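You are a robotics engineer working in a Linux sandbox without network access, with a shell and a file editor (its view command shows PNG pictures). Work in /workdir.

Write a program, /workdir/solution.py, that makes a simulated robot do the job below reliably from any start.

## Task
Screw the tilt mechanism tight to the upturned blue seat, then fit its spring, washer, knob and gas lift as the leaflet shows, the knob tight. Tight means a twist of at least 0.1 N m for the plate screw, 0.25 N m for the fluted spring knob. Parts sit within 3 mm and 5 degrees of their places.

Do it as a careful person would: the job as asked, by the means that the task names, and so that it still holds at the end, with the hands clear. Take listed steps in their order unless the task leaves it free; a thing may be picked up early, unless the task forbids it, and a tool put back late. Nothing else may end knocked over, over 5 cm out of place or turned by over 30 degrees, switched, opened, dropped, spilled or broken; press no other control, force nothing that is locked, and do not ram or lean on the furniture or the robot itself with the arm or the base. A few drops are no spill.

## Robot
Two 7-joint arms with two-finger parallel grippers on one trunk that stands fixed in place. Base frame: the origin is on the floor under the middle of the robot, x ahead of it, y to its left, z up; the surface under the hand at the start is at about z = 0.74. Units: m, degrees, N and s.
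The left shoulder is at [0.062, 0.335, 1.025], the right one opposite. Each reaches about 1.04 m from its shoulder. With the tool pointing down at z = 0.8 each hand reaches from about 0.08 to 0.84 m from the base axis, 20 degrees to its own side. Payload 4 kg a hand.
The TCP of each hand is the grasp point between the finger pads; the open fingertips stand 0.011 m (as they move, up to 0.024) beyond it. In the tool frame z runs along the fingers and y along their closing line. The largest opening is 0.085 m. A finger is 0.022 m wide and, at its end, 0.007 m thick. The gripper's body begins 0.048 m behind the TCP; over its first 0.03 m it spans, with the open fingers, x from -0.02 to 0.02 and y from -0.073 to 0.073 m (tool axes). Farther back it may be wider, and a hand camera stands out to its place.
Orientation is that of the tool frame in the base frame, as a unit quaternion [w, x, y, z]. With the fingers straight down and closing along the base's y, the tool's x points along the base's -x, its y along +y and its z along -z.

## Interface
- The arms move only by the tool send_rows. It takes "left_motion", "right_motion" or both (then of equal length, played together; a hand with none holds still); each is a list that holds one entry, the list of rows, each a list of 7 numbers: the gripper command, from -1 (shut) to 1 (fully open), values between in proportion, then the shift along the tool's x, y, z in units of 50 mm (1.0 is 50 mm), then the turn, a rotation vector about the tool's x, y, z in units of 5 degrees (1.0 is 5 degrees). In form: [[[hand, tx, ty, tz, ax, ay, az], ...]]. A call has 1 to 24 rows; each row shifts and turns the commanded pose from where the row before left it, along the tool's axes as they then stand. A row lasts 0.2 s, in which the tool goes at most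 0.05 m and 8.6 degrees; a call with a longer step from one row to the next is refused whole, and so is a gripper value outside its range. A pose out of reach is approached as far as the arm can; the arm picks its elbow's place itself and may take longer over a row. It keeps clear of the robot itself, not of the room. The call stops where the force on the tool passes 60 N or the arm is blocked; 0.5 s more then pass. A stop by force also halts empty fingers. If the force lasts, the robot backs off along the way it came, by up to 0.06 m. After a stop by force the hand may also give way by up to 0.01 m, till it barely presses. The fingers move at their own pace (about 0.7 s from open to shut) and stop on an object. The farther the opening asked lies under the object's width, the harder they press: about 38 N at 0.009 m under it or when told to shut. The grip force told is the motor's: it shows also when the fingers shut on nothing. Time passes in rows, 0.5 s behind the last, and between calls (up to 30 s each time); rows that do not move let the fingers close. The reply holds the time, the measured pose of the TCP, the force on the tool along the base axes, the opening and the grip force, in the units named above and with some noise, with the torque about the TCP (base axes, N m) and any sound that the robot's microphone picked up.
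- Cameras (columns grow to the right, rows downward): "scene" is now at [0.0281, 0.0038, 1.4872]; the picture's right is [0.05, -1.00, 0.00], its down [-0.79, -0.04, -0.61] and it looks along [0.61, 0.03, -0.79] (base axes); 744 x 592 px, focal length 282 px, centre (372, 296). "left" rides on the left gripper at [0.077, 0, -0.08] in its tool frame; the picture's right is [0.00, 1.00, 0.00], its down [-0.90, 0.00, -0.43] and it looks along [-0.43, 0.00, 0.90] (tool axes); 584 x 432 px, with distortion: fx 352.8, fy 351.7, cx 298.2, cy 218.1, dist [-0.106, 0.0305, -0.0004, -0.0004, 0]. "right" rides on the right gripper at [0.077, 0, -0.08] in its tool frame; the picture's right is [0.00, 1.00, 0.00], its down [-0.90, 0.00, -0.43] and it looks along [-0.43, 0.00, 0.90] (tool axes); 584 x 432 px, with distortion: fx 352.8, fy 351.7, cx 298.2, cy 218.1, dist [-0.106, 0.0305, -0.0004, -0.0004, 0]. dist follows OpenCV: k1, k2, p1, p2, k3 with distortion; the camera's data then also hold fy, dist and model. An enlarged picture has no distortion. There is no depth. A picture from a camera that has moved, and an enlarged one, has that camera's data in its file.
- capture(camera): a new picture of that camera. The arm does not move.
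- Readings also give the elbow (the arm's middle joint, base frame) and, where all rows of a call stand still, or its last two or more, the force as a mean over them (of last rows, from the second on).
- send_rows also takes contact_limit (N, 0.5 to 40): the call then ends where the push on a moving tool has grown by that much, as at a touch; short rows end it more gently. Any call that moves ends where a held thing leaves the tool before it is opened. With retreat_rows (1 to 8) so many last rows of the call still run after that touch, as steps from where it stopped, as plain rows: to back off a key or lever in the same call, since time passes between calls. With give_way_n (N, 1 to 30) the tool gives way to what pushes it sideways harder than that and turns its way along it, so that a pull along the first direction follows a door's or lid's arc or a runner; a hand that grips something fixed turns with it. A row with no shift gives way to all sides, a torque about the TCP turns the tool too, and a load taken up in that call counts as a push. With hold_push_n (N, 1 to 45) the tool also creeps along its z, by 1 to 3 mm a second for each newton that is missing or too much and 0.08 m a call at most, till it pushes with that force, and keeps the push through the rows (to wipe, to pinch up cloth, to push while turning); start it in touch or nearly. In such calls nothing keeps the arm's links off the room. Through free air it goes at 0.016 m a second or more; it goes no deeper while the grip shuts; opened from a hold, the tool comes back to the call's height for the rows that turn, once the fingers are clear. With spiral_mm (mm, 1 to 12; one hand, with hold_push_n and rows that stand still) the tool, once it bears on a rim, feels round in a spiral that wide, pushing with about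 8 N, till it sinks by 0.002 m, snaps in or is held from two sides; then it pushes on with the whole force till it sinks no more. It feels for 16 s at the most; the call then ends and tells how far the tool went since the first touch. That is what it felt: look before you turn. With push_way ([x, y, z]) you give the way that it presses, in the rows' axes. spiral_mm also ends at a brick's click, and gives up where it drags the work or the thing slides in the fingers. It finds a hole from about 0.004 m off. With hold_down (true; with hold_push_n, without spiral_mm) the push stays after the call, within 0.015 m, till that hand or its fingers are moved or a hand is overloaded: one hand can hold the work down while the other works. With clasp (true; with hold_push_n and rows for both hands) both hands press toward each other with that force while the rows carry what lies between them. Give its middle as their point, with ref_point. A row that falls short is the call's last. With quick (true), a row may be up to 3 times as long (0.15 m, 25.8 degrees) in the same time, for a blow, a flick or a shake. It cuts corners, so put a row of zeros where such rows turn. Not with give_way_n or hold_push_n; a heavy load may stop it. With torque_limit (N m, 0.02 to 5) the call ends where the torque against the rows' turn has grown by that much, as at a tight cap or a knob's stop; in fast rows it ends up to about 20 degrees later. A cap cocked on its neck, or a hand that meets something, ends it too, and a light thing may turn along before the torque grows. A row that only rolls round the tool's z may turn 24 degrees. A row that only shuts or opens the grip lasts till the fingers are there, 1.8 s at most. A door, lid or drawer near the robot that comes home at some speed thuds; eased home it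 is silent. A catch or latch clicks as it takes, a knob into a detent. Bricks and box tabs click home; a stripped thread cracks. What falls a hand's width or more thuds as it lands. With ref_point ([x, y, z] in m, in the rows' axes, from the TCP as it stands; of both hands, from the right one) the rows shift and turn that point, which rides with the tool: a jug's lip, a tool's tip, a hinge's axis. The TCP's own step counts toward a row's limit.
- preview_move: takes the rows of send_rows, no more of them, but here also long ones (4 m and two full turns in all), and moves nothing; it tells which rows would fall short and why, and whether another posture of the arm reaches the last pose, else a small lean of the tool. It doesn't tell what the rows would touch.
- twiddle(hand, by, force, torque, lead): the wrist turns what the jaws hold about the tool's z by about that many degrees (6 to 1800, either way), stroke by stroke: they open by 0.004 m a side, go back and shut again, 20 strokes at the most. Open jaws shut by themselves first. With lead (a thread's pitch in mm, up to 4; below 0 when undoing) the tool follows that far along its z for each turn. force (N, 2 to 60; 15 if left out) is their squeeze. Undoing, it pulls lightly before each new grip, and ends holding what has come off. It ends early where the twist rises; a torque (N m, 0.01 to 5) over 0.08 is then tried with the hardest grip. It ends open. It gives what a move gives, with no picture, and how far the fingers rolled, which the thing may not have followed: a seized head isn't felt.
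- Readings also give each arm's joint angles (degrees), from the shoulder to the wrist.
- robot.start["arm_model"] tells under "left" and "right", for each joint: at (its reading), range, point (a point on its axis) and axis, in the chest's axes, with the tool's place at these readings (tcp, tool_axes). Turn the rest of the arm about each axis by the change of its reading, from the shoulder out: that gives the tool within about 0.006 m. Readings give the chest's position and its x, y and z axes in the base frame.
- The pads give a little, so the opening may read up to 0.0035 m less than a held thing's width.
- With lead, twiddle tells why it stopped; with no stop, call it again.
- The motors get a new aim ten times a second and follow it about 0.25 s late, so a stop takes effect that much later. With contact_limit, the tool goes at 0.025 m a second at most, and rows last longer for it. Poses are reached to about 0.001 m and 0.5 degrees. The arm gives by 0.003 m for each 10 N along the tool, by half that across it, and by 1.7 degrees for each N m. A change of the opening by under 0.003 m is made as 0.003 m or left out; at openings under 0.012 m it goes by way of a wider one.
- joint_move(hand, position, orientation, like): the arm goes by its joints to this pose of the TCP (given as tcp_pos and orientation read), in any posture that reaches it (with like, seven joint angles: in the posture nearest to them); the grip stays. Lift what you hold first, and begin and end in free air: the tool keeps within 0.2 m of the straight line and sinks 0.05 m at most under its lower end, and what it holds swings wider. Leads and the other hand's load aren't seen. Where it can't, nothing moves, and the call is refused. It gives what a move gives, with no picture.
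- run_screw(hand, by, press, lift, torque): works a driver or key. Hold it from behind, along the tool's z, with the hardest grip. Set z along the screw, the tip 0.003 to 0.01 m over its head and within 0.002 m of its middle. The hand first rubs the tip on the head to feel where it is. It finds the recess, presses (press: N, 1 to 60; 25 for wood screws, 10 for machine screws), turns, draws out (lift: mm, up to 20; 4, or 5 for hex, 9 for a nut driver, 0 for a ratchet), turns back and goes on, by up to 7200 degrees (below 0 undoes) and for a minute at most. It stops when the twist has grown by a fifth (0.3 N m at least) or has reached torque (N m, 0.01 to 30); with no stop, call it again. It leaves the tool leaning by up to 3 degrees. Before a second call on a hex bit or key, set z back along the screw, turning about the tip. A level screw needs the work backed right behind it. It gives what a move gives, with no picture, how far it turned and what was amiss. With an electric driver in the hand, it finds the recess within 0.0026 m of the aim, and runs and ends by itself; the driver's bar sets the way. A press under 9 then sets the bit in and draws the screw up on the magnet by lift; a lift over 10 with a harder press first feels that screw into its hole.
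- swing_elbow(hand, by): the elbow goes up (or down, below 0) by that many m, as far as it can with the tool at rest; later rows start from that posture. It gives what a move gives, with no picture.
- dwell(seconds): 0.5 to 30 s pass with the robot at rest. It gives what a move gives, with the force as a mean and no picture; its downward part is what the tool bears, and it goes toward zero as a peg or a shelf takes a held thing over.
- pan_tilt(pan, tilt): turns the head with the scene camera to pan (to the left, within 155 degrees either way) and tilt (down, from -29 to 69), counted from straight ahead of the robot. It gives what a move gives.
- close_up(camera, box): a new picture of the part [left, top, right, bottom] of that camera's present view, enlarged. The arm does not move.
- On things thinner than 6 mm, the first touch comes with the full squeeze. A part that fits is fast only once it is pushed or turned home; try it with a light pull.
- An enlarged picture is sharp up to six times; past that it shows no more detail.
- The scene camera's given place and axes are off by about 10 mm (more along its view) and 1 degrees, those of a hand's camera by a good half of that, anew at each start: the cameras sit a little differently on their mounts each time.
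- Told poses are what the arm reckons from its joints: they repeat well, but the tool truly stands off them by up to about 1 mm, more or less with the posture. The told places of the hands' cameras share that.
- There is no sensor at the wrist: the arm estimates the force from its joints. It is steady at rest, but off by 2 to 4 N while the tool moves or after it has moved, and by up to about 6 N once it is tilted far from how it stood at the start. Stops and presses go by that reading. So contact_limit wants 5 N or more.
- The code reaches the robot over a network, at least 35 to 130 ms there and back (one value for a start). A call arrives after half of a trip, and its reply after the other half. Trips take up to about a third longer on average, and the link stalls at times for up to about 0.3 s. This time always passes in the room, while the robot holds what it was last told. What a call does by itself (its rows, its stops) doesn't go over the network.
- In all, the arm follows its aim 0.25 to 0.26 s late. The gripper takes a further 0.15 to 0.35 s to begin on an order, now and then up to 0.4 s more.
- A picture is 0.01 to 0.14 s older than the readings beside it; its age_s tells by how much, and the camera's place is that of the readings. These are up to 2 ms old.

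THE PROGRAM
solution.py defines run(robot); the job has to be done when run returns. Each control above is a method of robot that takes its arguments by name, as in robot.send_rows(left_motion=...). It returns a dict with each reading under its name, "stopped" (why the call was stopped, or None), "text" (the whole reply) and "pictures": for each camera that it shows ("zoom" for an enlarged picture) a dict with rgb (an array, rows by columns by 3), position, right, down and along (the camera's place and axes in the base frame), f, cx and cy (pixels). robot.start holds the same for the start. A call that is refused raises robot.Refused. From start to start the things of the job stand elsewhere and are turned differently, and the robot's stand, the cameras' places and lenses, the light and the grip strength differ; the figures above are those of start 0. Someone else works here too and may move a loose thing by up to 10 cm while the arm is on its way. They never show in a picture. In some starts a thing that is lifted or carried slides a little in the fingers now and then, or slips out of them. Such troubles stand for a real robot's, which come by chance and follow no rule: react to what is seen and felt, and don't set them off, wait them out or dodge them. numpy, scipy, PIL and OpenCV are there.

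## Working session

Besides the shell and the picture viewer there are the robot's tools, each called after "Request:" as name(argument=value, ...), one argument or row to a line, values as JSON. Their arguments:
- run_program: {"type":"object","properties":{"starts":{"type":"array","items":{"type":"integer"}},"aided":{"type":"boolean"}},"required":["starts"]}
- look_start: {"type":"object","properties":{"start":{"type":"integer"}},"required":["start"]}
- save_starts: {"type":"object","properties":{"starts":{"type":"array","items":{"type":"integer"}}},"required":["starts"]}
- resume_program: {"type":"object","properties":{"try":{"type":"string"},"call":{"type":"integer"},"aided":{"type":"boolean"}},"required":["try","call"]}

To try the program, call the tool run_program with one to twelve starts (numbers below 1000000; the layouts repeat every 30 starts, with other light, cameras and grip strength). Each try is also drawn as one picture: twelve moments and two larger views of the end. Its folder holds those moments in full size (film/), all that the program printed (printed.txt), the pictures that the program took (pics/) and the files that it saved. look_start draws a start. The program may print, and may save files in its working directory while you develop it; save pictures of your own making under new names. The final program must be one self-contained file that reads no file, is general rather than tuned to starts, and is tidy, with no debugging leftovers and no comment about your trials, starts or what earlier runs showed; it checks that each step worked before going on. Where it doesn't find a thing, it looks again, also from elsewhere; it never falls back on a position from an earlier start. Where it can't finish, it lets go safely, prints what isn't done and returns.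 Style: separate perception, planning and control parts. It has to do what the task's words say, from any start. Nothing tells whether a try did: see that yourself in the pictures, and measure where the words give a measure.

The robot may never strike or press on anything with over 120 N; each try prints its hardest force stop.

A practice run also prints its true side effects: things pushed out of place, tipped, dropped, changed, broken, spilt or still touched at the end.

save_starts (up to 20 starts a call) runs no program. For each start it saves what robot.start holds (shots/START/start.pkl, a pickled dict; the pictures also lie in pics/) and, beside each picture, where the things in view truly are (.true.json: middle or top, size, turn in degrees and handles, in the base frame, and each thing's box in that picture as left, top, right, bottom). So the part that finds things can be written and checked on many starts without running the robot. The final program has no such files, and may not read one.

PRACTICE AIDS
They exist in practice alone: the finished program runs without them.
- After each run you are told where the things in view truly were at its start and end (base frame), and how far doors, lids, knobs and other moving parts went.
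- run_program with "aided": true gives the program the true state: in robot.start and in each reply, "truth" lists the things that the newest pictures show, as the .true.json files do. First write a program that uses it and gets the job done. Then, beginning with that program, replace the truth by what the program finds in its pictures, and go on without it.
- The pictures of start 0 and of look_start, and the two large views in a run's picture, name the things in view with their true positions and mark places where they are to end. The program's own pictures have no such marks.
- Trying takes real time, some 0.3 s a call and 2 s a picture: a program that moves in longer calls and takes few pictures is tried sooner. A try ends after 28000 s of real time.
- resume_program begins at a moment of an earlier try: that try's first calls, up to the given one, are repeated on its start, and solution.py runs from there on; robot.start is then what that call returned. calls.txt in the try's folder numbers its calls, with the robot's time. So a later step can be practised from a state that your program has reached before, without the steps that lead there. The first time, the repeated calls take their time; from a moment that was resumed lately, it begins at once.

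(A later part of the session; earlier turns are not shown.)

```bash
cd /workdir && wc -l src/* && cat build.sh && cat src/a1_geometry.py src/a2_shapes.py src/b1_view.py
```

```text
   222 src/a1_geometry.py
    31 src/a2_shapes.py
   252 src/b1_view.py
    44 src/b2_calibrate.py
   200 src/b3_models.py
   245 src/b4_find.py
    93 src/c1_kin.py
   204 src/c2_world.py
   173 src/c3_grips.py
   172 src/d_control.py
   247 src/e_worker.py
   465 src/f_job.py
  2348 total
#!/bin/bash
# usage: build.sh [extra files...]
cd /workdir; cat src/[a-z]*.py "$@" > solution.py; python3 -m py_compile solution.py && wc -l solution.py
"""Assembles the tilt mechanism, its screws, spring, washer, knob and gas lift on a seat."""
import collections
import copy
import functools
import itertools

import cv2
import numpy as np
from scipy import ndimage
from scipy.optimize import least_squares
from scipy.spatial.transform import Rotation

# ======================================================================================
# Geometry
# ======================================================================================

MM = 0.001
X, Y, UP = np.eye(3)


class Failure(Exception):
    """A step of the job did not work."""


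def norm(v):
    return np.sqrt(np.einsum("...i,...i->...", v, v))


def unit(v):
    return np.asarray(v, float) / norm(v)[..., None]


def spin(vector):
    return cv2.Rodrigues(np.array(vector, float))[0]


def turn(axis, degrees):
    return spin(unit(axis) * np.radians(degrees))


def rotvec(matrix):
    if np.ndim(matrix) == 2 and 1e-7 < 3 - np.trace(matrix) < 3.9:
        return cv2.Rodrigues(np.array(matrix, float))[0].ravel()
    return Rotation.from_matrix(matrix).as_rotvec()


def heading(degrees):
    return np.array([np.cos(np.radians(degrees)), np.sin(np.radians(degrees)), 0.0])


def bearing(v):
    return float(np.degrees(np.arctan2(v[1], v[0])))


def angle(a, b):
    return float(np.degrees(np.arccos(np.clip(unit(a) @ unit(b), -1, 1))))


def wrap(degrees, period=360.0):
    return (degrees + period / 2) % period - period / 2


def swing(a, b):
    """The smallest rotation that takes direction a to direction b."""
    axis = np.cross(unit(a), unit(b))
    if norm(axis) < 1e-9:
        return np.eye(3) if np.dot(a, b) > 0 else turn(across(a)[0], 180)
    return turn(axis, angle(a, b))


def across(axis):
    """Two unit vectors square to the axis and to each other."""
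    axis = unit(axis)
    u = unit(np.cross(axis, X if abs(axis[0]) < 0.8 else Y))
    return u, np.cross(axis, u)


def level(point, z):
    return np.array([point[0], point[1], z])


def tool_axes(yaw, pitch):
    """Fingers down, then swung by pitch toward the heading yaw; the camera trails them."""
    return turn(UP, yaw) @ np.diag([-1.0, 1.0, -1.0]) @ turn(Y, -pitch)


class Pose:
    """A rigid placement: position p and axes R (as columns)."""

    def __init__(self, p=(0, 0, 0), R=None):
        self.p = np.array(p, float)
        self.R = np.eye(3) if R is None else np.array(R, float)

    def __matmul__(self, other):
        return Pose(self.p + self.R @ other.p, self.R @ other.R)

    def __call__(self, points):
        return np.asarray(points, float) @ self.R.T + self.p

    def inverse(self):
        return Pose(-self.R.T @ self.p, self.R.T)

    def shifted(self, offset):
        return Pose(self.p + offset, self.R)

    def turned(self, rotation, about):
        return Pose(about + rotation @ (self.p - about), rotation @ self.R)

    def nudged(self, six):
        """This pose after a small shift and turn, both in its own axes."""
        return self @ Pose(six[:3], spin(six[3:6]))

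    def gap(self, other):
        """Distance (m) and angle (degrees) to another pose."""
        return norm(other.p - self.p), np.degrees(norm(rotvec(self.R.T @ other.R)))

    def toward(self, other, share):
        return Pose(self.p + share * (other.p - self.p),
                    self.R @ spin(share * rotvec(self.R.T @ other.R)))

    @property
    def axis(self):
        return self.R[:, 2]

    @property
    def yaw(self):
        return bearing(self.R[:, 0])

    @property
    def tilt(self):
        return angle(self.axis, UP)

    def levelled(self):
        return Pose(self.p, swing(self.axis, UP) @ self.R)


# A shape is an array with a row for each of its solids: middle, axes, half sizes and the
# radius of the upright edges. Solids are entered in mm.

def block(x0, x1, y0, y1, z0, z1, rounding=0.0):
    low, high = np.array([[x0, y0, z0], [x1, y1, z1]]) * MM
    return np.r_[(low + high) / 2, np.eye(3).ravel(), np.abs(high - low) / 2, rounding * MM][None]


def drum(radius, z0, z1, x=0.0, y=0.0):
    return block(x - radius, x + radius, y - radius, y + radius, z0, z1, radius)


def joined(*shapes):
    return np.vstack([np.zeros((0, 16)), *shapes])


def moved(shape, pose):
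    axes = pose.R @ shape[:, 3:12].reshape(-1, 3, 3)
    return np.hstack([pose(shape[:, :3]), axes.reshape(-1, 9), shape[:, 12:]])


def grown(shape, margin):
    return shape + np.r_[np.zeros(12), np.full(4, margin)]


def distance(shape, points):
    """From each point to the nearest solid; below zero inside one."""
    flat = np.asarray(points, np.float32).reshape(-1, 3)
    nearest = np.full(len(flat), np.inf, np.float32)
    shape = shape.astype(np.float32)
    axes, rounding = shape[:, 3:12].reshape(-1, 3, 3).transpose(2, 0, 1), shape[:, 15:]
    for first in range(0, len(flat) if len(shape) else 0, 2000):
        chunk = flat[first:first + 2000].T
        x, y, z = (np.abs(way @ chunk - (way * shape[:, :3]).sum(1)[:, None]) - half[:, None]
                   for way, half in zip(axes, shape[:, 12:15].T))
        x, y = x + rounding, y + rounding
        side = (np.sqrt(np.maximum(x, 0) ** 2 + np.maximum(y, 0) ** 2)
                + np.minimum(np.maximum(x, y), 0) - rounding)
        nearest[first:first + 2000] = (np.sqrt(np.maximum(side, 0) ** 2 + np.maximum(z, 0) ** 2)
                                       + np.minimum(np.maximum(side, z), 0)).min(0)
    return nearest.reshape(np.shape(points)[:-1])


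def skin(shape, spacing):
    """Points on the faces and edges of the solids, at most spacing apart."""
    parts = []
    for row in shape:
        half, rounding = row[12:15], row[15]
        ticks = [np.linspace(-h, h, int(2 * h / spacing) + 2) for h in half]
        grid = np.array(list(itertools.product(*ticks)))
        grid = grid[(np.abs(grid) > half - 1e-9).any(1)]
        core = np.clip(grid[:, :2], rounding - half[:2], half[:2] - rounding)
        beyond = grid[:, :2] - core
        grid[:, :2] = core + beyond * np.minimum(rounding / (norm(beyond) + 1e-12), 1)[:, None]
        parts.append(Pose(row[:3], row[3:12].reshape(3, 3))(grid))
    return np.vstack(parts)


def rims(solid):
    """Points round the top and the foot of a solid, enough to span it."""
    half, rounding = solid[12:15], solid[15]
    ways = np.array([heading(a) for a in np.arange(11.25, 360, 22.5)])
    rim = np.sign(ways) * (half - rounding) + rounding * ways
    return Pose(solid[:3], solid[3:12].reshape(3, 3))(np.vstack([rim + half[2] * UP, rim - half[2] * UP]))


def hidden(shape, points, eye):
    """Whether the shape stands between the eye and each point."""
    steps = np.r_[np.geomspace(0.004, 0.12, 10), np.linspace(0.14, 0.95, 24)][:, None, None]
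    return distance(shape, points + steps * (eye - points)).min(0) < -0.15 * MM


def height_at(shape, points):
    """The top of the highest level solid over or under each point."""
    top = np.zeros(np.shape(points)[:-1])
    for row in shape:
        over = distance(row[None], points * [1, 1, 0] + row[2] * UP) <= 0
        top = np.maximum(top, over * (row[2] + row[14]))
    return top


def grid(centre, half_x, half_y, pitch):
    """Places in a level rectangle, by rows and columns."""
    xs, ys = (np.arange(-round(h / pitch), round(h / pitch) + 1) * pitch for h in (half_x, half_y))
    return centre + xs[:, None, None] * X + ys[None, :, None] * Y



# ======================================================================================
# The hand and the things, as shapes
# ======================================================================================

TABLE = 0.74
WIDEST, PAD_LENGTH = 0.085, 0.0375
MOUNT = Pose([0.077, 0, -0.079], spin(rotvec([[0, -0.903, -0.43], [1, 0, 0], [0, -0.43, 0.903]])))


def pad_rear(opening):
    """Where the pads begin along the tool's z; they swing forward as the jaws shut."""
    return np.interp(opening, [0.0, 0.012, 0.027, 0.042, 0.057, 0.072, 0.085],
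                     [-0.0130, -0.0131, -0.0138, -0.0152, -0.0176, -0.0215, -0.0265])


def finger_shapes(opening):
    """The pads, and the links behind them, in the tool frame."""
    gap, rear = opening / 2 / MM, pad_rear(opening) / MM
    wide = 45 + 28 * opening / WIDEST
    pads = [block(-11, 11, s * gap, s * (gap + 6.6), rear, rear + 37.5) for s in (1, -1)]
    links = [solid for s in (1, -1) for solid in (
        block(-8, 8, s * (gap + 5), s * (gap + 11), rear, rear + 20),
        block(-14, 14, s * (gap + 1), s * (gap + 22), rear - 22, rear),
        block(-20, 20, s * gap * 0.6, s * wide, -85, -40))]
    return joined(*pads), joined(*links, block(-20, 20, -30, 30, -95, -48))


HAND_BODY = joined(drum(38, -175, -90), drum(48, -370, -175), block(-55, -30, -20, 20, -122, -80),
                   block(37, 98, -15, 15, -118, -80), block(37, 85, -46, 46, -175, -140))

# ======================================================================================
# Perception
# ======================================================================================

TONE = np.array([[1 / 3, 1 / 3, 1 / 3], [-1.0, 0.0, 1.0], [-0.5, 1.0, -0.5]], np.float32)


def camera_pose(picture):
    axes = np.column_stack([picture["right"], picture["down"], picture["along"]])
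    return Pose(picture["position"], spin(rotvec(axes)))


def sample(image, uv):
    """Bilinear values of an image at pixel places of any shape."""
    flat = np.asarray(uv, np.float32).reshape(-1, 2)
    padded = np.concatenate([flat, np.zeros((-len(flat) % 1024, 2), np.float32)])
    values = cv2.remap(image, padded.reshape(-1, 1024, 2), None, cv2.INTER_LINEAR,
                       borderMode=cv2.BORDER_REPLICATE)
    return values.reshape(len(padded), -1)[:len(flat)].reshape(uv.shape[:-1] + image.shape[2:])


def ramp(values, zero, one):
    return np.clip((values - zero) / (one - zero), 0, 1)


def disc(radius):
    return cv2.getStructuringElement(cv2.MORPH_ELLIPSE, (2 * round(radius) + 1,) * 2)


class View:
    """An undistorted picture with the pose of its camera."""

    def __init__(self, picture, pose):
        self.rgb = np.asarray(picture["rgb"], np.float32)
        self.pose = pose
        self.f = picture["f"]
        self.centre = np.array([picture["cx"], picture["cy"]]) - 0.5
        self.size = np.array(self.rgb.shape[1::-1])
        self.tone = np.log(self.rgb + 12.0) @ TONE.T
        self._slopes, self._features = {}, {}
        self.free = np.zeros(self.rgb.shape[:2], np.uint8)
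        self.free[2:-2, 2:-2] = 1

    def without(self, shape):
        """The same view with whatever the shape covers left out."""
        view = copy.copy(self)
        view.free = self.free.copy()
        for solid in shape:
            corners = self.project(rims(solid)).clip(-20000, 20000)
            cv2.fillConvexPoly(view.free, cv2.convexHull(corners.astype(np.int32)), 0)
        return view

    @property
    def eye(self):
        return self.pose.p

    def project(self, points):
        local = (np.asarray(points) - self.pose.p) @ self.pose.R
        return self.centre + self.f * local[..., :2] / np.maximum(local[..., 2:], 1e-3)

    def ray(self, uv):
        xy = (np.asarray(uv, float) - self.centre) / self.f
        return unit(np.concatenate([xy, np.ones_like(xy[..., :1])], -1) @ self.pose.R.T)

    def at_height(self, uv, z):
        ray = self.ray(uv)
        return self.eye + ray * (z - self.eye[2]) / ray[..., 2:]

    def inside(self, uv):
        return sample(self.free, uv) > 0

    def shows(self, points):
        return self.inside(self.project(points))

    def middle_of(self, points):
        """The middle of those of the points that are in view, or else of all."""
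        shown = self.shows(points)
        return points[shown | ~shown.any()].mean(0)

    def pixels(self, length, point):
        """How many pixels a length spans at the point."""
        return self.f * length / max((np.asarray(point) - self.eye) @ self.pose.axis, 0.02)

    def slopes(self, blur):
        """The change of log colour across a step of that blur: rows, columns, colour by way."""
        blur = max(0.7, round(blur * 2) / 2)
        if blur not in self._slopes:
            soft = cv2.GaussianBlur(self.tone, (0, 0), blur)
            self._slopes[blur] = [cv2.Sobel(soft, cv2.CV_32F, dx, 1 - dx) * (blur * 2.5 / 8)
                                  for dx in (1, 0)]
        return self._slopes[blur]

    def contrast(self, uv, normal, signed, blur):
        """The step in log colour along the normals; signed ones count only dark to light."""
        gx, gy = self.slopes(blur)
        step = sample(gx, uv) * normal[..., :1] + sample(gy, uv) * normal[..., 1:]
        return np.where(signed, np.maximum(step[..., 0], 0), norm(step)) * self.inside(uv)

    def texture(self, grain):
        """The faint variations of brightness on that scale (pixels)."""
        fine, coarse = (cv2.GaussianBlur(self.tone[..., 0], (0, 0), k * grain) for k in (1, 3))
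        return np.clip(fine - coarse, -0.02, 0.02)

    def feature(self, name, point):
        """From 0 to 1 for each pixel, how much it looks as the name says."""
        if name not in self._features:
            self._features[name] = self._metal(point) if name == "metal" else self._colour(name)
        return self._features[name]

    def of_feature(self, name, point):
        """The same view with one feature for a picture."""
        view = copy.copy(self)
        view.tone, view._slopes = np.dstack([0.3 * self.feature(name, point)] * 3), {}
        return view

    def _colour(self, name):
        light, blue, green = cv2.split(cv2.GaussianBlur(self.tone, (0, 0), 1.0))
        shade = np.percentile(light, 90) - light
        neutral = ramp(np.abs(blue), 0.45, 0.25)
        return {"blue": ramp(blue, 0.45, 0.7), "brown": ramp(blue, -0.15, -0.75),
                "red": ramp(green, -0.2, -0.4), "grey": neutral * ramp(shade, 0.3, 0.6),
                "black": neutral * ramp(shade, 0.7, 1.3),
                "white": 0.5 + 0.5 * np.tanh((blue - shade + 0.2) / 0.4)}[name]

    def _metal(self, point):
        """Patches that are crowded with crisp detail, as threads and coils are."""
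        detail = cv2.GaussianBlur(self.tone, (0, 0), 1.0) - cv2.GaussianBlur(self.tone, (0, 0), 2.2)
        power = sum(cv2.Sobel(detail, cv2.CV_32F, dx, 1 - dx) ** 2 for dx in (0, 1))
        crisp = np.sqrt((power[..., 0] + 0.5 * power[..., 1]) * np.exp(self.tone[..., 0]))
        crisp = cv2.GaussianBlur(crisp, (0, 0), 0.8)
        gap, core = (disc(self.pixels(size * MM, point)) for size in (0.4, 1.5))
        masks = []
        for threshold in np.median(crisp) * np.array([2.1, 2.6, 3.2, 4.0]):
            mask = cv2.morphologyEx(np.uint8(crisp > threshold), cv2.MORPH_CLOSE, gap)
            mask = cv2.morphologyEx(np.uint8(ndimage.binary_fill_holes(mask)), cv2.MORPH_OPEN, core)
            masks.append(cv2.erode(mask, disc(3)))
        return np.mean(masks, 0, np.float32)


# An outline is an array with a row for each sample of a model's edges: its place, the edge's
# direction, and the way toward the lighter side (zeros where either side may be lighter).

def edges(points, tangents, lighter=(0, 0, 0)):
    return np.hstack(np.broadcast_arrays(points, tangents, np.asarray(lighter, float)))


def line(a, b, count, lighter=(0, 0, 0)):
    a, b = np.array(a, float), np.array(b, float)
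    return edges(a + ((np.arange(count) + 0.5) / count)[:, None] * (b - a), unit(b - a), lighter)


def ring(centre, radius, count, outward=0, start=0.0, span=360.0):
    """A circle about the z axis; outward is 1 where it is lighter outside, -1 inside."""
    a = np.radians(start + span * (np.arange(count) + 0.5) / count)
    radial = np.column_stack([np.cos(a), np.sin(a), 0 * a])
    return edges(np.asarray(centre) + radius * radial, np.cross(UP, radial), outward * radial)


def flanks(centre, radius, low, high, eye, count, top_radius=None):
    """The two contour lines of an upright cylinder or cone, as seen from the eye."""
    top_radius = radius if top_radius is None else top_radius
    offset = (eye - centre) * [1, 1, 0]
    at_eye = radius + (top_radius - radius) * (eye[2] - low) / (high - low)
    half = np.degrees(np.arccos(np.clip(at_eye / max(norm(offset), 1e-6), -1, 1)))
    sides = [heading(bearing(offset) + s * half) for s in (1, -1)]
    return np.vstack([line(level(centre + radius * side, low),
                           level(centre + top_radius * side, high), count) for side in sides])


def solid_edges(solid, eye, spacing):
    """The rims and contour lines of one upright solid, hidden ones included."""
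    middle, half, rounding = solid[:3], solid[12:15], solid[15]
    low, high = middle[2] - half[2], middle[2] + half[2]
    signs = np.array([[1, 1, 0], [-1, 1, 0], [-1, -1, 0], [1, -1, 0]])
    corners = middle + signs * (half - rounding)
    parts = [flanks(corner, rounding, low, high, eye, round(2 * half[2] / spacing))
             for corner in np.unique(corners.round(6), axis=0)]
    for z, k in itertools.product((low, high), range(4)):
        a, b = level(corners[k - 1], z), level(corners[k], z)
        out = rounding * heading(90 * k)
        parts.append(ring(b, rounding, round(rounding * np.pi / 2 / spacing), 0, 90 * k, 90))
        if norm(b - a) > spacing / 2:
            parts.append(line(a + out, b + out, round(norm(b - a) / spacing)))
    return np.vstack(parts)


def placed(outline, pose):
    return np.hstack([pose(outline[:, :3]), outline[:, 3:6] @ pose.R.T, outline[:, 6:] @ pose.R.T])


def trace(view, outline):
    """An outline in the picture: places, normals toward the lighter side, and which are signed."""
    points = outline[..., :3]
    uv = view.project(points)
    tangent = view.project(points + 1e-4 * outline[..., 3:6]) - uv
    normal = tangent[..., ::-1] * [1, -1] / np.maximum(norm(tangent), 1e-9)[..., None]
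    side = ((view.project(points + 1e-4 * outline[..., 6:]) - uv) * normal).sum(-1)
    return uv, normal * np.where(side < 0, -1, 1)[..., None], outline[..., 6:].any(-1)


def support(view, outline, blur, full=0.25):
    """From 0 to 1, how well the picture's edges bear out outlines (any leading shape)."""
    return np.tanh(view.contrast(*trace(view, outline), blur) / full).mean(-1)


def nearest_edges(view, outline, reach, full=0.25):
    """For each sample the clearest edge within reach (pixels): place, normal and weight."""
    uv, normal, signed = trace(view, outline)
    steps = np.linspace(-reach, reach, 2 * int(min(max(reach * 1.5, 4), 12)) + 1)
    places = uv[:, None] + steps[:, None] * normal[:, None]
    profile = view.contrast(places, normal[:, None], signed[:, None], reach / 5)
    peaks = (profile[:, 1:-1] >= profile[:, :-2]) & (profile[:, 1:-1] > profile[:, 2:])
    merit = peaks * np.sqrt(profile[:, 1:-1]) * np.exp(-0.5 * (steps[1:-1] / reach) ** 2)
    best = merit.argmax(1) + 1
    a, b, c = (profile[np.arange(len(uv)), best + k] for k in (-1, 0, 1))
    fine = np.clip(0.5 * (a - c) / np.minimum(a - 2 * b + c, -1e-9), -0.5, 0.5)
    offset = steps[best] + fine * (steps[1] - steps[0])
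    weight = np.tanh(b / full) * (merit.max(1) > 0)
    return uv + offset[:, None] * normal, normal, weight


def fit_outline(views, model, x, spread, reaches, full=0.25):
    """Moves the parameters x until model(x, view) lies on the pictures' edges.

    spread is how far each parameter may plausibly be off, reaches the search widths in metres.
    Returns the parameters and the share of the samples in view that ended on an edge.
    """
    guess, x, spread = np.array(x, float), np.array(x, float), np.array(spread, float)
    for reach in reaches:
        found = []
        for view in views:
            outline = model(x, view)
            width = max(view.pixels(reach, view.middle_of(outline[:, :3])), 2.0)
            found.append((view, width, *nearest_edges(view, outline, width, full)))

        def misses(x):
            return [((view.project(model(x, view)[:, :3]) - uv) * normal).sum(1) / (0.25 * width)
                    for view, width, uv, normal, _ in found]

        weights = np.concatenate([item[4] for item in found])
        for _ in range(3):
            miss = np.concatenate(misses(x))
            slope = np.column_stack([(np.concatenate(misses(x + 1e-3 * step)) - miss) / 1e-3
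                                     for step in np.diag(spread)])
            w = weights / (1 + miss ** 2)
            x = x - spread * np.linalg.solve(slope.T * w @ slope + np.eye(len(x)),
                                             slope.T @ (w * miss) + (x - guess) / spread)
    seen = np.concatenate([view.shows(model(x, view)[:, :3]) for view in views])
    hit = (np.abs(np.concatenate(misses(x))) < 1.5) & (weights > 0.2)
    return x, float((hit & seen).sum() / max(seen.sum(), 0.4 * len(seen)))
```

```bash
cd /workdir && cat src/b3_models.py
```

```text
# ---- The kinds of things. Each has its frame's origin at its foot and z pointing up. ----

class Kind:
    """What is known of a kind of thing: its shape, its edges and its colours.

    details(eye) gives edges beyond those of the solids, all of which count unless edged says
    which; marks lists (points, feature, weight) for a rough search by colour. A round thing may
    lean at any of the tilts, and lies on a flat at one of the rests; mask names a feature that
    gives its silhouette.
    """

    def __init__(self, name, shape, spacing, marks=(), details=None, edged=None, width=0.0,
                 tilts=(0,), rests=(0,), mask=None):
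        self.name, self.shape, self.spacing, self.width = name, shape, spacing * MM, width * MM
        self.tilts, self.rests, self.mask = tilts, rests, mask
        self.marks = [(np.array(points) * MM, feature, weight) for points, feature, weight in marks]
        self.details, self.edged = details, shape if edged is None else edged
        self.skin = skin(shape, 2 * self.spacing)
        low, high = self.skin.min(0), self.skin.max(0)
        self.length, self.middle = high[2], level([0, 0], (low[2] + high[2]) / 2)
        self.radius = norm(self.skin - self.middle).max()

    def outline(self, eye):
        """The edges that are seen from an eye placed in the thing's own frame."""
        parts = [solid_edges(solid, eye, self.spacing) for solid in self.edged]
        parts += [self.details(eye)] if self.details else []
        outline = np.vstack(parts)
        return outline[~hidden(self.shape, outline[:, :3], eye)]


def circle(radius, z, count=8):
    return [radius * heading(a) + z * UP for a in np.arange(count) * 360 / count]


def lattice(xs, ys, zs):
    return list(itertools.product(xs, ys, zs))


def face_rings(*rings, count=16):
    """Details that are circles about the axis, given as (radius, height) in mm."""
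    return lambda eye: np.vstack([ring(z * MM * UP, radius * MM, count) for radius, z in rings])


PLATE_THICKNESS, KNOB_PITCH = 0.003, 0.00125
HOLES = np.array([[50, 87.5, 0], [72, -87.5, 0], [-50, 87.5, 0], [-72, -87.5, 0]]) * MM
PLATE_HALF = np.array([[61.5, 101.7], [63.5, 72.5], [39.5, 42.2], [39.5, -32.5],
                       [84.6, -72.2], [84.6, -101.7]]) * MM
RACK_HOLES = np.array(lattice([-75], (-66, -22, 22, 66), [9])) * MM
SOCKET_TOP, STUD_TOP = np.array([0, 35, 56]) * MM, np.array([0, -52.5, 98]) * MM


def hole_edges(eye, centre=np.zeros(3), count=10):
    """What is seen of a hole in the plate: all of its top and the far half of its foot."""
    return np.vstack([ring(centre + 2.7 * MM * UP, 0.004, 2 * count),
                      ring(centre + 0.3 * MM * UP, 0.004, count, 0, bearing(eye - centre) + 100, 160)])


def all_hole_edges(eye, count=10):
    return np.vstack([hole_edges(eye, hole, count) for hole in HOLES])


def stud_edges(eye):
    return np.vstack([flanks(STUD_TOP, 0.004, 0.048, STUD_TOP[2] - 0.002, eye, 10),
                      ring(STUD_TOP, 0.003, 8, 0, bearing(eye - STUD_TOP) + 100, 160)])


def plate_edges(eye, count=10):
    parts = [all_hole_edges(eye, count)]
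    corners = np.vstack([PLATE_HALF, PLATE_HALF[::-1] * [-1, 1]])
    for a, b in zip(corners, np.roll(corners, -1, 0)):
        facing = np.dot([a[1] - b[1], b[0] - a[0]], eye[:2] - a) > 0
        z = 0 if facing else PLATE_THICKNESS
        parts.append(line(level(a, z), level(b, z), int(norm(b - a) / 0.006) + 1))
    return np.vstack(parts)


def mechanism_edges(eye):
    return np.vstack([plate_edges(eye, 4), stud_edges(eye),
                      ring(SOCKET_TOP, 0.0195, 12), ring(SOCKET_TOP, 0.0165, 12)])


def corner_edges(eye, hole):
    """A hole and the plate's edges near it."""
    plate = plate_edges(eye, 0)
    return np.vstack([hole_edges(eye, hole), plate[norm(plate[:, :3] - hole) < 0.026]])


def socket_edges(eye):
    return np.vstack([ring(SOCKET_TOP, 0.0195, 24), ring(SOCKET_TOP, 0.0165, 24),
                      flanks(SOCKET_TOP, 0.0195, 0.034, 0.054, eye, 6)])


def head_edges(eye):
    """The bright top of an upright screw, seen steeply."""
    return ring(0.0228 * UP, 0.0054, 32, -1)


def bore_edges(centre=np.zeros(3), count=16):
    return ring(centre - 0.65 * MM * UP, 0.0034, count, 1)


def insert_edges(eye):
    return np.vstack([part for hole in HOLES for part in (ring(hole, 0.0068, 16), bore_edges(hole))])


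def bit_edges(eye):
    return flanks(np.zeros(3), 0.9 * MM, 0.3 * MM, 6.5 * MM, eye, 8, 2.9 * MM)


def rack_edges(eye):
    return np.vstack([ring(hole, 3.15 * MM, 6, 1) for hole in RACK_HOLES])


NOTHING = joined()

SEAT = Kind(
    "seat", block(-174, 174, -192, 192, -55, -0.3, 100), 20,
    [(lattice((-120, 0, 120), (-140, -50, 50, 140), [0]), "grey", 1.0),
     (lattice([-172], (-100, -50, 0, 50), [-25]), "blue", 0.3),
     (lattice((-200, 200), (-90, 0, 90), [-30]) + lattice((-90, 0, 90), (-215, 215), [-30]),
      "grey", -0.6)],
    insert_edges, NOTHING)
MECHANISM = Kind(
    "tilt mechanism",
    joined(block(-63, 63, 70, 101.5, 0, 2.7), block(-39, 39, -72, 72, 0, 2.7),
           block(-84, 84, -101.5, -70, 0, 2.7), block(-26, 26, -71, 67, 0, 28, 5),
           drum(19.3, 20, 55.8, 0, 35), drum(11.4, 20, 36, 0, -52.5),
           drum(3.8, 20, 97.8, 0, -52.5), block(26, 125, 32, 42, 10, 34),
           block(118, 166, 21, 53, 18, 38)), 6,
    [(lattice((-50, 0, 50), [88], [3]) + lattice((-70, -30, 30, 70), [-85], [3])
      + lattice((-25, 25), (-40, 0, 40), [15]) + [[142, 37, 32]], "black", 1.0),
     (lattice((-65, 65), (-15, 15), [0]) + lattice((-40, 40), (-113, 113), [0])
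      + [[-100, -85, 0], [100, -85, 0], [-80, 88, 0], [80, 88, 0]], "black", -1.0)],
    mechanism_edges, NOTHING, width=58)
DECOYS = joined(MECHANISM.shape[[4, 5, 6]], *(drum(4, 0, 3, *hole[:2] / MM) for hole in HOLES))
PARTS_BOARD = Kind(
    "parts board",
    joined(block(-100, 100, -100, 100, -9, -0.5), block(-89.5, -60.5, -88, 88, -5, 8.7, 2),
           drum(10.5, -5, 8, -10, 60), drum(9, -5, 9, -10, -60), drum(3, -5, 18, -10, -60)), 10,
    [(lattice((-88, -45, 25, 88), (-88, -30, 30, 88), [0]), "brown", 1.0),
     (lattice((-115, 115), (-60, 0, 60), [-9]) + lattice((-60, 0, 60), (-115, 115), [-9]),
      "brown", -1.0)],
    rack_edges, block(-100, 100, -100, 100, -9, -0.5))
DRIVER = Kind(
    "electric driver",
    joined(drum(0.5, 0, 8), drum(3, 7, 23), drum(3.2, 22, 95), drum(14, 97, 120),
           block(-17, 17, -21, 21, 112, 221, 5), block(-27, 17, -4, 4, 97, 107)), 5,
    [(lattice((-20, 20), (-12, 12), (130, 165, 205)), "blue", 1.0),
     (lattice([-26], [0], (99, 105)), "red", 0.7), (lattice([0], (-32, 32), (95, 110)), "red", -0.3),
     (lattice([-35], (-40, -10, 20), (15, 50)), "brown", 0.6),
     (lattice([-35], [70], (15, 40)), "brown", -0.3)],
    bit_edges, width=43)
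GAS_LIFT = Kind(
    "gas lift", joined(drum(13.2, 0, 110), drum(24.5, 107.5, 245)), 6,
    [(circle(12, 115, 4) + circle(12, 175, 4) + circle(12, 235, 4), "black", 1.0),
     (circle(55, 130) + circle(55, 210) + circle(20, 290, 4) + circle(20, 45, 4), "black", -1.0)],
    width=50)
SCREW = Kind(
    "screw", joined(drum(2.1, 0, 3), drum(2.85, 1, 21), drum(5.45, 20, 22.9), drum(3.6, 21, 24)), 1.3,
    [(circle(3, 12, 4), "metal", 1.0), (circle(19, 12), "metal", -0.6)],
    width=11, tilts=(0, 17, 35, 52, 67, 82, 97, 112, 180), rests=(81.3, 180), mask="metal")
SPRING = Kind(
    "spring", joined(drum(14.6, 0, 41.5), drum(17, 2.3, 39.2)), 4,
    [(circle(12, 21), "metal", 0.8), (circle(9, 21), "white", -0.5),
     (circle(36, 21), "metal", -0.8), (circle(36, 21), "white", 0.3)],
    face_rings((12, 0), (12, 41.5)), width=35, tilts=(0, 18, 36, 54, 72, 90), rests=(0, 90))
WASHER = Kind(
    "washer", drum(20.1, 0, 6.5), 3.5,
    [(circle(13, 6), "white", 1.0), (circle(27, 6), "white", -1.0)],
    face_rings((4.3, 0), (4.3, 6.5), count=12), width=40, tilts=(0, 14, 28, 45, 65))
KNOB = Kind(
    "knob", joined(drum(18.5, 0, 20), drum(25.8, 14.5, 44.3)), 4,
    [(circle(14, 28) + [[0, 0, 28]], "black", 1.0), (circle(42, 28), "black", -1.0)],
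    face_rings((11.2, 44.4)), width=54, tilts=(0, 18, 54, 72, 90, 108, 162, 180), rests=(0, 180))

# What stands round the things that are looked for, each in that thing's frame.
SURROUNDINGS = {
    SEAT: joined(block(210, 420, -220, 220, -55, 215), block(240, 500, -600, 600, -55, 70)),
    MECHANISM: block(-95, 235, -115, 115, -9, -0.5),
    GAS_LIFT: drum(26, 0, 40),
    DRIVER: joined(block(-37, 37, -140, 54, -6, 64), drum(18, 64, 192, 0, -86))}


class Thing:
    """One thing of a kind, where it was last seen."""

    def __init__(self, kind, pose):
        self.kind, self.pose = kind, pose
        self.sure = self.fitted = False
        self.failed, self.moves = [], 0

    @property
    def shape(self):
        return moved(self.kind.shape, self.pose)

    @property
    def middle(self):
        return self.pose(self.kind.middle)
```

```bash
cd /workdir && cat src/b4_find.py
```

```text
# ---- Finding things: by colour first, then by their edges ----

def colour_score(views, kind, places, rotation):
    """How well the pictures' colours suit the thing with its origin at each of the places."""
    total = 0
    for points, feature, weight in kind.marks:
        spots = places[..., None, :] + points @ rotation.T
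        value = seen = 0
        for view in views:
            uv = view.project(spots)
            inside = view.inside(uv)
            value = value + (sample(view.feature(feature, places.mean((0, 1))), uv) * inside).sum(-1)
            seen = seen + inside.sum(-1)
        total = total + weight * value / np.maximum(seen, 0.7 * len(points) * (weight > 0) + 1e-6)
    return total


def likely_poses(views, kind, places, rotations, count=1, apart=3):
    """The best places of a grid by colour, each with its best rotation and its score."""
    scores = np.array([colour_score(views, kind, places, rotation) for rotation in rotations])
    best = scores.max(0)
    peaks = np.argwhere(best >= ndimage.maximum_filter(best, 2 * apart + 1))
    chosen = []
    for i, j in sorted(peaks.tolist(), key=lambda cell: -best[tuple(cell)]):
        if len(chosen) < count and all(max(abs(i - a), abs(j - b)) > apart for a, b in chosen):
            chosen.append((i, j))
    return [(Pose(places[i, j], rotations[scores[:, i, j].argmax()]), float(best[i, j]))
            for i, j in chosen]


def try_poses(views, outline, poses, offsets, cell):
    """Each pose at the one of the offsets where its outline meets most edges, best first."""
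    totals = np.zeros((len(poses), len(offsets)))
    normals = np.array([heading(22.5 * k)[:2] for k in range(8)])
    for view in views:
        outlines = [placed(outline(pose.inverse()(view.eye)), pose) for pose in poses]
        anchor = view.middle_of(outlines[0][:, :3])
        pitch = view.pixels(cell, anchor)
        shifts = np.round((view.project(anchor + offsets) - view.project(anchor)) / pitch).astype(int)
        traces = [trace(view, lines) for lines in outlines]
        cells = [np.round(uv.clip(-view.size, 2 * view.size) / pitch).astype(int) for uv, _, _ in traces]
        low = np.vstack(cells).min(0) + shifts.min(0)
        size = np.vstack(cells).max(0) + shifts.max(0) + 1 - low
        uv = (np.stack(np.indices(size), -1) + low) * pitch
        steps = [np.tanh(view.contrast(uv, normal, False, 0.45 * pitch) / 0.15) for normal in normals]
        merit = np.array([steps[k] - 0.5 * steps[k - 4] for k in range(8)])
        windows = np.lib.stride_tricks.sliding_window_view(merit, np.ptp(shifts, axis=0) + 1, (1, 2))
        for total, at, (_, normal, _) in zip(totals, cells, traces):
            ways = np.round(np.degrees(np.arctan2(normal[:, 1], normal[:, 0])) / 22.5).astype(int)
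            scores = windows[(ways % 8, *(at + shifts.min(0) - low).T)].sum(0)
            total += scores[tuple((shifts - shifts.min(0)).T)] / np.sqrt(len(at))
    order = np.argsort(-totals.max(1))
    return [poses[k].shifted(offsets[totals[k].argmax()]) for k in order]


def box_offsets(half, pitch):
    ticks = [np.arange(-round(h / pitch), round(h / pitch) + 1) * pitch for h in half]
    return np.array(list(itertools.product(*ticks)))


def fit_pose(views, outline, pose, spread, reaches, pivot=None):
    """Refines a pose within a spread (mm and degrees, about the pivot's axes) and reaches (mm)."""
    pivot = pivot or pose
    inner = pivot.inverse() @ pose
    local = {view: placed(outline(pose.inverse()(view.eye)), inner) for view in views}
    spread = np.maximum(spread, 1e-3) * np.repeat([MM, np.radians(1)], 3)
    x, _ = fit_outline(views, lambda x, view: placed(local[view], pivot.nudged(x)),
                       np.zeros(6), spread, np.array(reaches) * MM, 0.15)
    return pivot.nudged(x) @ inner


def evidence(views, outline, pose, blur):
    """How much better the edges run along the outline than across it: mean and weighted sum."""
    merits = []
    for view in views:
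        lines = placed(outline(pose.inverse()(view.eye)), pose)
        uv, normal, _ = trace(view, lines)
        width = view.pixels(blur, view.middle_of(lines[:, :3]))
        along, square = (np.tanh(view.contrast(uv, way, False, width) / 0.12)
                         for way in (normal, normal[:, ::-1] * [1, -1]))
        merits.append((along - 0.5 * square)[view.inside(uv)])
    merits = np.concatenate(merits)
    return merits.sum() / max(len(merits), 20), merits.sum() / np.sqrt(max(len(merits), 20))


def leaning(kind, middle, axis):
    """The pose of a round thing from its middle and its axis."""
    rotation = swing(UP, axis)
    return Pose(middle - rotation @ kind.middle, rotation)


def axes_at(tilts, step):
    """Directions at the given tilts from upright, about step degrees apart."""
    counts = [max(round(360 * np.sin(np.radians(tilt)) / step), 1) for tilt in tilts]
    return [turn(UP, 360 * k / count) @ turn(Y, tilt) @ UP
            for tilt, count in zip(tilts, counts) for k in range(count)]


def above(kind, height):
    """The outline of a thing that stands in a holder of that height."""
    def outline(eye):
        whole = kind.outline(eye)
        return whole[whole[:, 2] > height]
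    return outline


def find_level(views, kind, guess, half, yaw, outline=None, by_colour=True):
    """The pose of a thing that stands level near the guess, and its evidence."""
    outline, pose, cell = outline or kind.outline, guess, 2 * MM
    if by_colour and kind is not SEAT:
        rotations = [turn(UP, a) @ guess.R for a in np.linspace(-yaw, yaw, 2 * (yaw // 5) + 1)]
        pose = likely_poses(views, kind, grid(guess.p, half, half, 2 * cell), rotations)[0][0]
        half, yaw = 0.024, min(yaw, 8)
    step = np.degrees(1.5 * cell / norm(kind.skin[:, :2]).max())
    angles = np.linspace(-yaw, yaw, 2 * round(yaw / step) + 1)
    poses = [pose.turned(turn(UP, a), pose.p) for a in angles]
    pose = try_poses(views, outline, poses, box_offsets([half, half, 0], cell), cell)[0]
    for reaches in ([4, 2.5], [1.5, 1]):
        pose = fit_pose(views, outline, pose, [5, 5, 1, 0, 0, min(yaw, 3)], reaches)
    pose = Pose(level(pose.p, guess.p[2]), turn(UP, pose.yaw))
    return pose, evidence(views, outline, pose, 1.0 * MM)[0]


def find_flat(views, guess, outline, finer=None):
    """The exact pose of the seat or the plate from close views, and its evidence."""
    pose = guess
    for half in (0.012, 0.003):
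        poses = [pose.turned(turn(UP, a), pose.p) for a in np.linspace(-350, 350, 13) * half]
        pose = try_poses(views, outline, poses, box_offsets([half, half, 0], MM), MM)[0]
    for model, reaches in ((outline, [2, 1, 0.6]), (finer or outline, [0.6, 0.45, 0.35])):
        pose = fit_pose(views, model, pose, [3, 3, 0, 0, 0, 1], reaches)
    return (Pose(level(pose.p, guess.p[2]), turn(UP, pose.yaw)),
            evidence(views, outline, pose, 0.25 * MM)[0])


def find_near(views, outline, pose, half, cell):
    """The pose, shifted by up to half (mm along the base's axes) onto the edges, and its evidence."""
    if not views:
        return pose, 0.0
    pose = try_poses(views, outline, [pose], box_offsets(np.array(half) * MM, cell * MM), cell * MM)[0]
    pose = fit_pose(views, outline, pose, np.r_[np.minimum(half, 1.5), 0, 0, 0],
                    cell * np.array([1.6, 1, 0.6]), Pose(pose.p))
    return pose, evidence(views, outline, pose, 0.3 * cell * MM)[0]


def find_hole(views, mechanism, hole):
    """The plate's pose near one of its holes; the height comes from the weave of the seat."""
    points = grid(mechanism(hole), 0.045, 0.045, 0.7 * MM).reshape(-1, 3)
    points = points[distance(moved(MECHANISM.shape, mechanism), points) > 0.008]
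    for view in views:
        points = points[view.shows(points)]
    rises = np.arange(-30, 31) * 0.1 * MM
    if len(views) == 2 and len(points) > 300:
        a, b = (sample(view.texture(view.pixels(0.3 * MM, points.mean(0))),
                       view.project(points + rises[:, None, None] * UP)) for view in views)
        match = (a * b).sum(1) / (norm(a) * norm(b) + 1e-9)
        mechanism = mechanism.shifted(rises[match.argmax()] * UP * (match.max() > 0.25))
    return find_near(views, lambda eye: corner_edges(eye, hole), mechanism, [8, 8, 0], 0.8)


def find_stud(views, mechanism):
    return find_near(views, stud_edges, mechanism, [8, 8, 1.6], 0.8)


def find_socket(views, mechanism):
    return find_near(views, socket_edges, mechanism, [8, 8, 1.6], 0.8)


def settle(views, masks, kind, pose, spread, outline=None, pivot=None):
    """Fits a round thing, first to its silhouette: the pose, its evidence and how much is seen."""
    outline, step = outline or kind.outline, kind.spacing / MM
    for pictures, reaches in ((masks, [1.2, 0.7]), (masks, [0.45]), (views, [0.5, 0.4, 0.27])):
        pose = fit_pose(pictures, outline, pose, spread, step * np.array(reaches),
                        Pose(pose(kind.middle if pivot is None else pivot)))
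    fine = evidence(views, outline, pose, 0.12 * kind.spacing)
    coarse = evidence(masks, outline, pose, 0.27 * kind.spacing)
    return pose, (fine[0] + coarse[0]) / 2, (fine[1] + coarse[1]) / 2


def at_tilt(kind, pose, tilt):
    """The pose of a round thing with the same middle and heading at another tilt."""
    return leaning(kind, pose(kind.middle), turn(UP, bearing(pose.axis)) @ turn(Y, tilt) @ UP)


def sunk(kind, pose, ground):
    """How far the thing reaches under the ground, its outermost millimetres not counted."""
    points = pose(kind.skin)
    under = np.min([ground(points + offset) for offset in circle(1.5 * MM, 0, 4)], 0)
    return (under - points[:, 2]).max()


def distinct(poses, count, degrees):
    chosen = []
    for pose in poses:
        if len(chosen) < count and all(angle(pose.axis, other.axis) > degrees for other in chosen):
            chosen.append(pose)
    return chosen


def find_round(views, kind, middle, half, ground, holes=()):
    """The best pose of a round thing with its middle near a point, and its evidence.

    Poses that rest plainly on the ground, or in one of the rack's holes, count for more than
    free ones, and those that reach under the ground for less.
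    """
    masks = [view.of_feature(kind.mask, middle) for view in views] if kind.mask else views
    poses = [leaning(kind, middle, axis) for axis in axes_at(kind.tilts, 15)]
    cell, play = min(0.8 * kind.spacing, 2 * MM), 2 * kind.spacing / MM
    poses = try_poses(masks, kind.outline, poses, box_offsets(half, cell), cell)
    free = [settle(views, masks, kind, pose, [play] * 3 + [8] * 3) for pose in distinct(poses, 6, 14)]
    free.sort(key=lambda result: -result[2])
    results = [(pose, merit, amount * (1 - 0.3 * ramp(sunk(kind, pose, ground), 2 * MM, 8 * MM)))
               for pose, merit, amount in free]
    for rest in kind.rests:
        for pose in [pose for pose, _, _ in free if abs(pose.tilt - rest) < 25][:2]:
            pose = at_tilt(kind, pose, rest)
            pose = pose.shifted((np.median(ground(pose(kind.skin))) - pose(kind.skin)[:, 2].min()) * UP)
            pose, merit, amount = settle(views, masks, kind, pose, [play, play, 0.4, 0, 0, 8])
            results.append((pose, merit, amount * (1.08 if sunk(kind, pose, ground) < 2 * MM else 0.9)))
    for hole in holes:
        if norm((hole - middle)[:2]) < 0.015:
            head = above(kind, 0.009)
            pose = try_poses(masks, head, [Pose(hole - 0.009 * UP)], box_offsets([3 * MM, 3 * MM, 0], cell), cell)[0]
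            pose, merit, amount = settle(views, masks, kind, pose, [1.5, 1.5, 0.4, 2, 2, 0], head, 0.021 * UP)
            results.append((pose, merit, 1.05 * amount))
    return max(results, key=lambda result: result[2])[:2]


def find_held(view, kind, pose, pivot):
    """The pose of a held thing that may have slid or swung; its y is the jaws' closing line."""
    cell = min(0.8 * kind.spacing, 1.5 * MM)
    step = np.degrees(2 * cell / kind.length)
    poses = [pose.turned(turn(pose.R[:, 1], a * step) @ turn(pose.R[:, 0], b * step), pose(pivot))
             for a in range(-5, 6) for b in (range(-2, 3) if kind is SCREW else [0])]
    offsets = box_offsets([4 * cell, 0, 4 * cell], cell) @ pose.R.T
    others = distinct(try_poses([view], kind.outline, poses, offsets, cell), 4, 0.9 * step)
    results = []
    for fitted, doubt in [(pose, 0.0)] + [(other, 0.08) for other in others]:
        for reaches in ([1.5, 1.0], [0.6, 0.4]):
            fitted = fit_pose([view], kind.outline, fitted, [0.7, 0.3, 0.7, 1, 1.5, 0],
                              cell / MM * np.array(reaches), fitted @ Pose(pivot))
        results.append((fitted, evidence([view], kind.outline, fitted, 0.2 * cell)[0] - doubt))
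    return max(results, key=lambda result: result[1])
```

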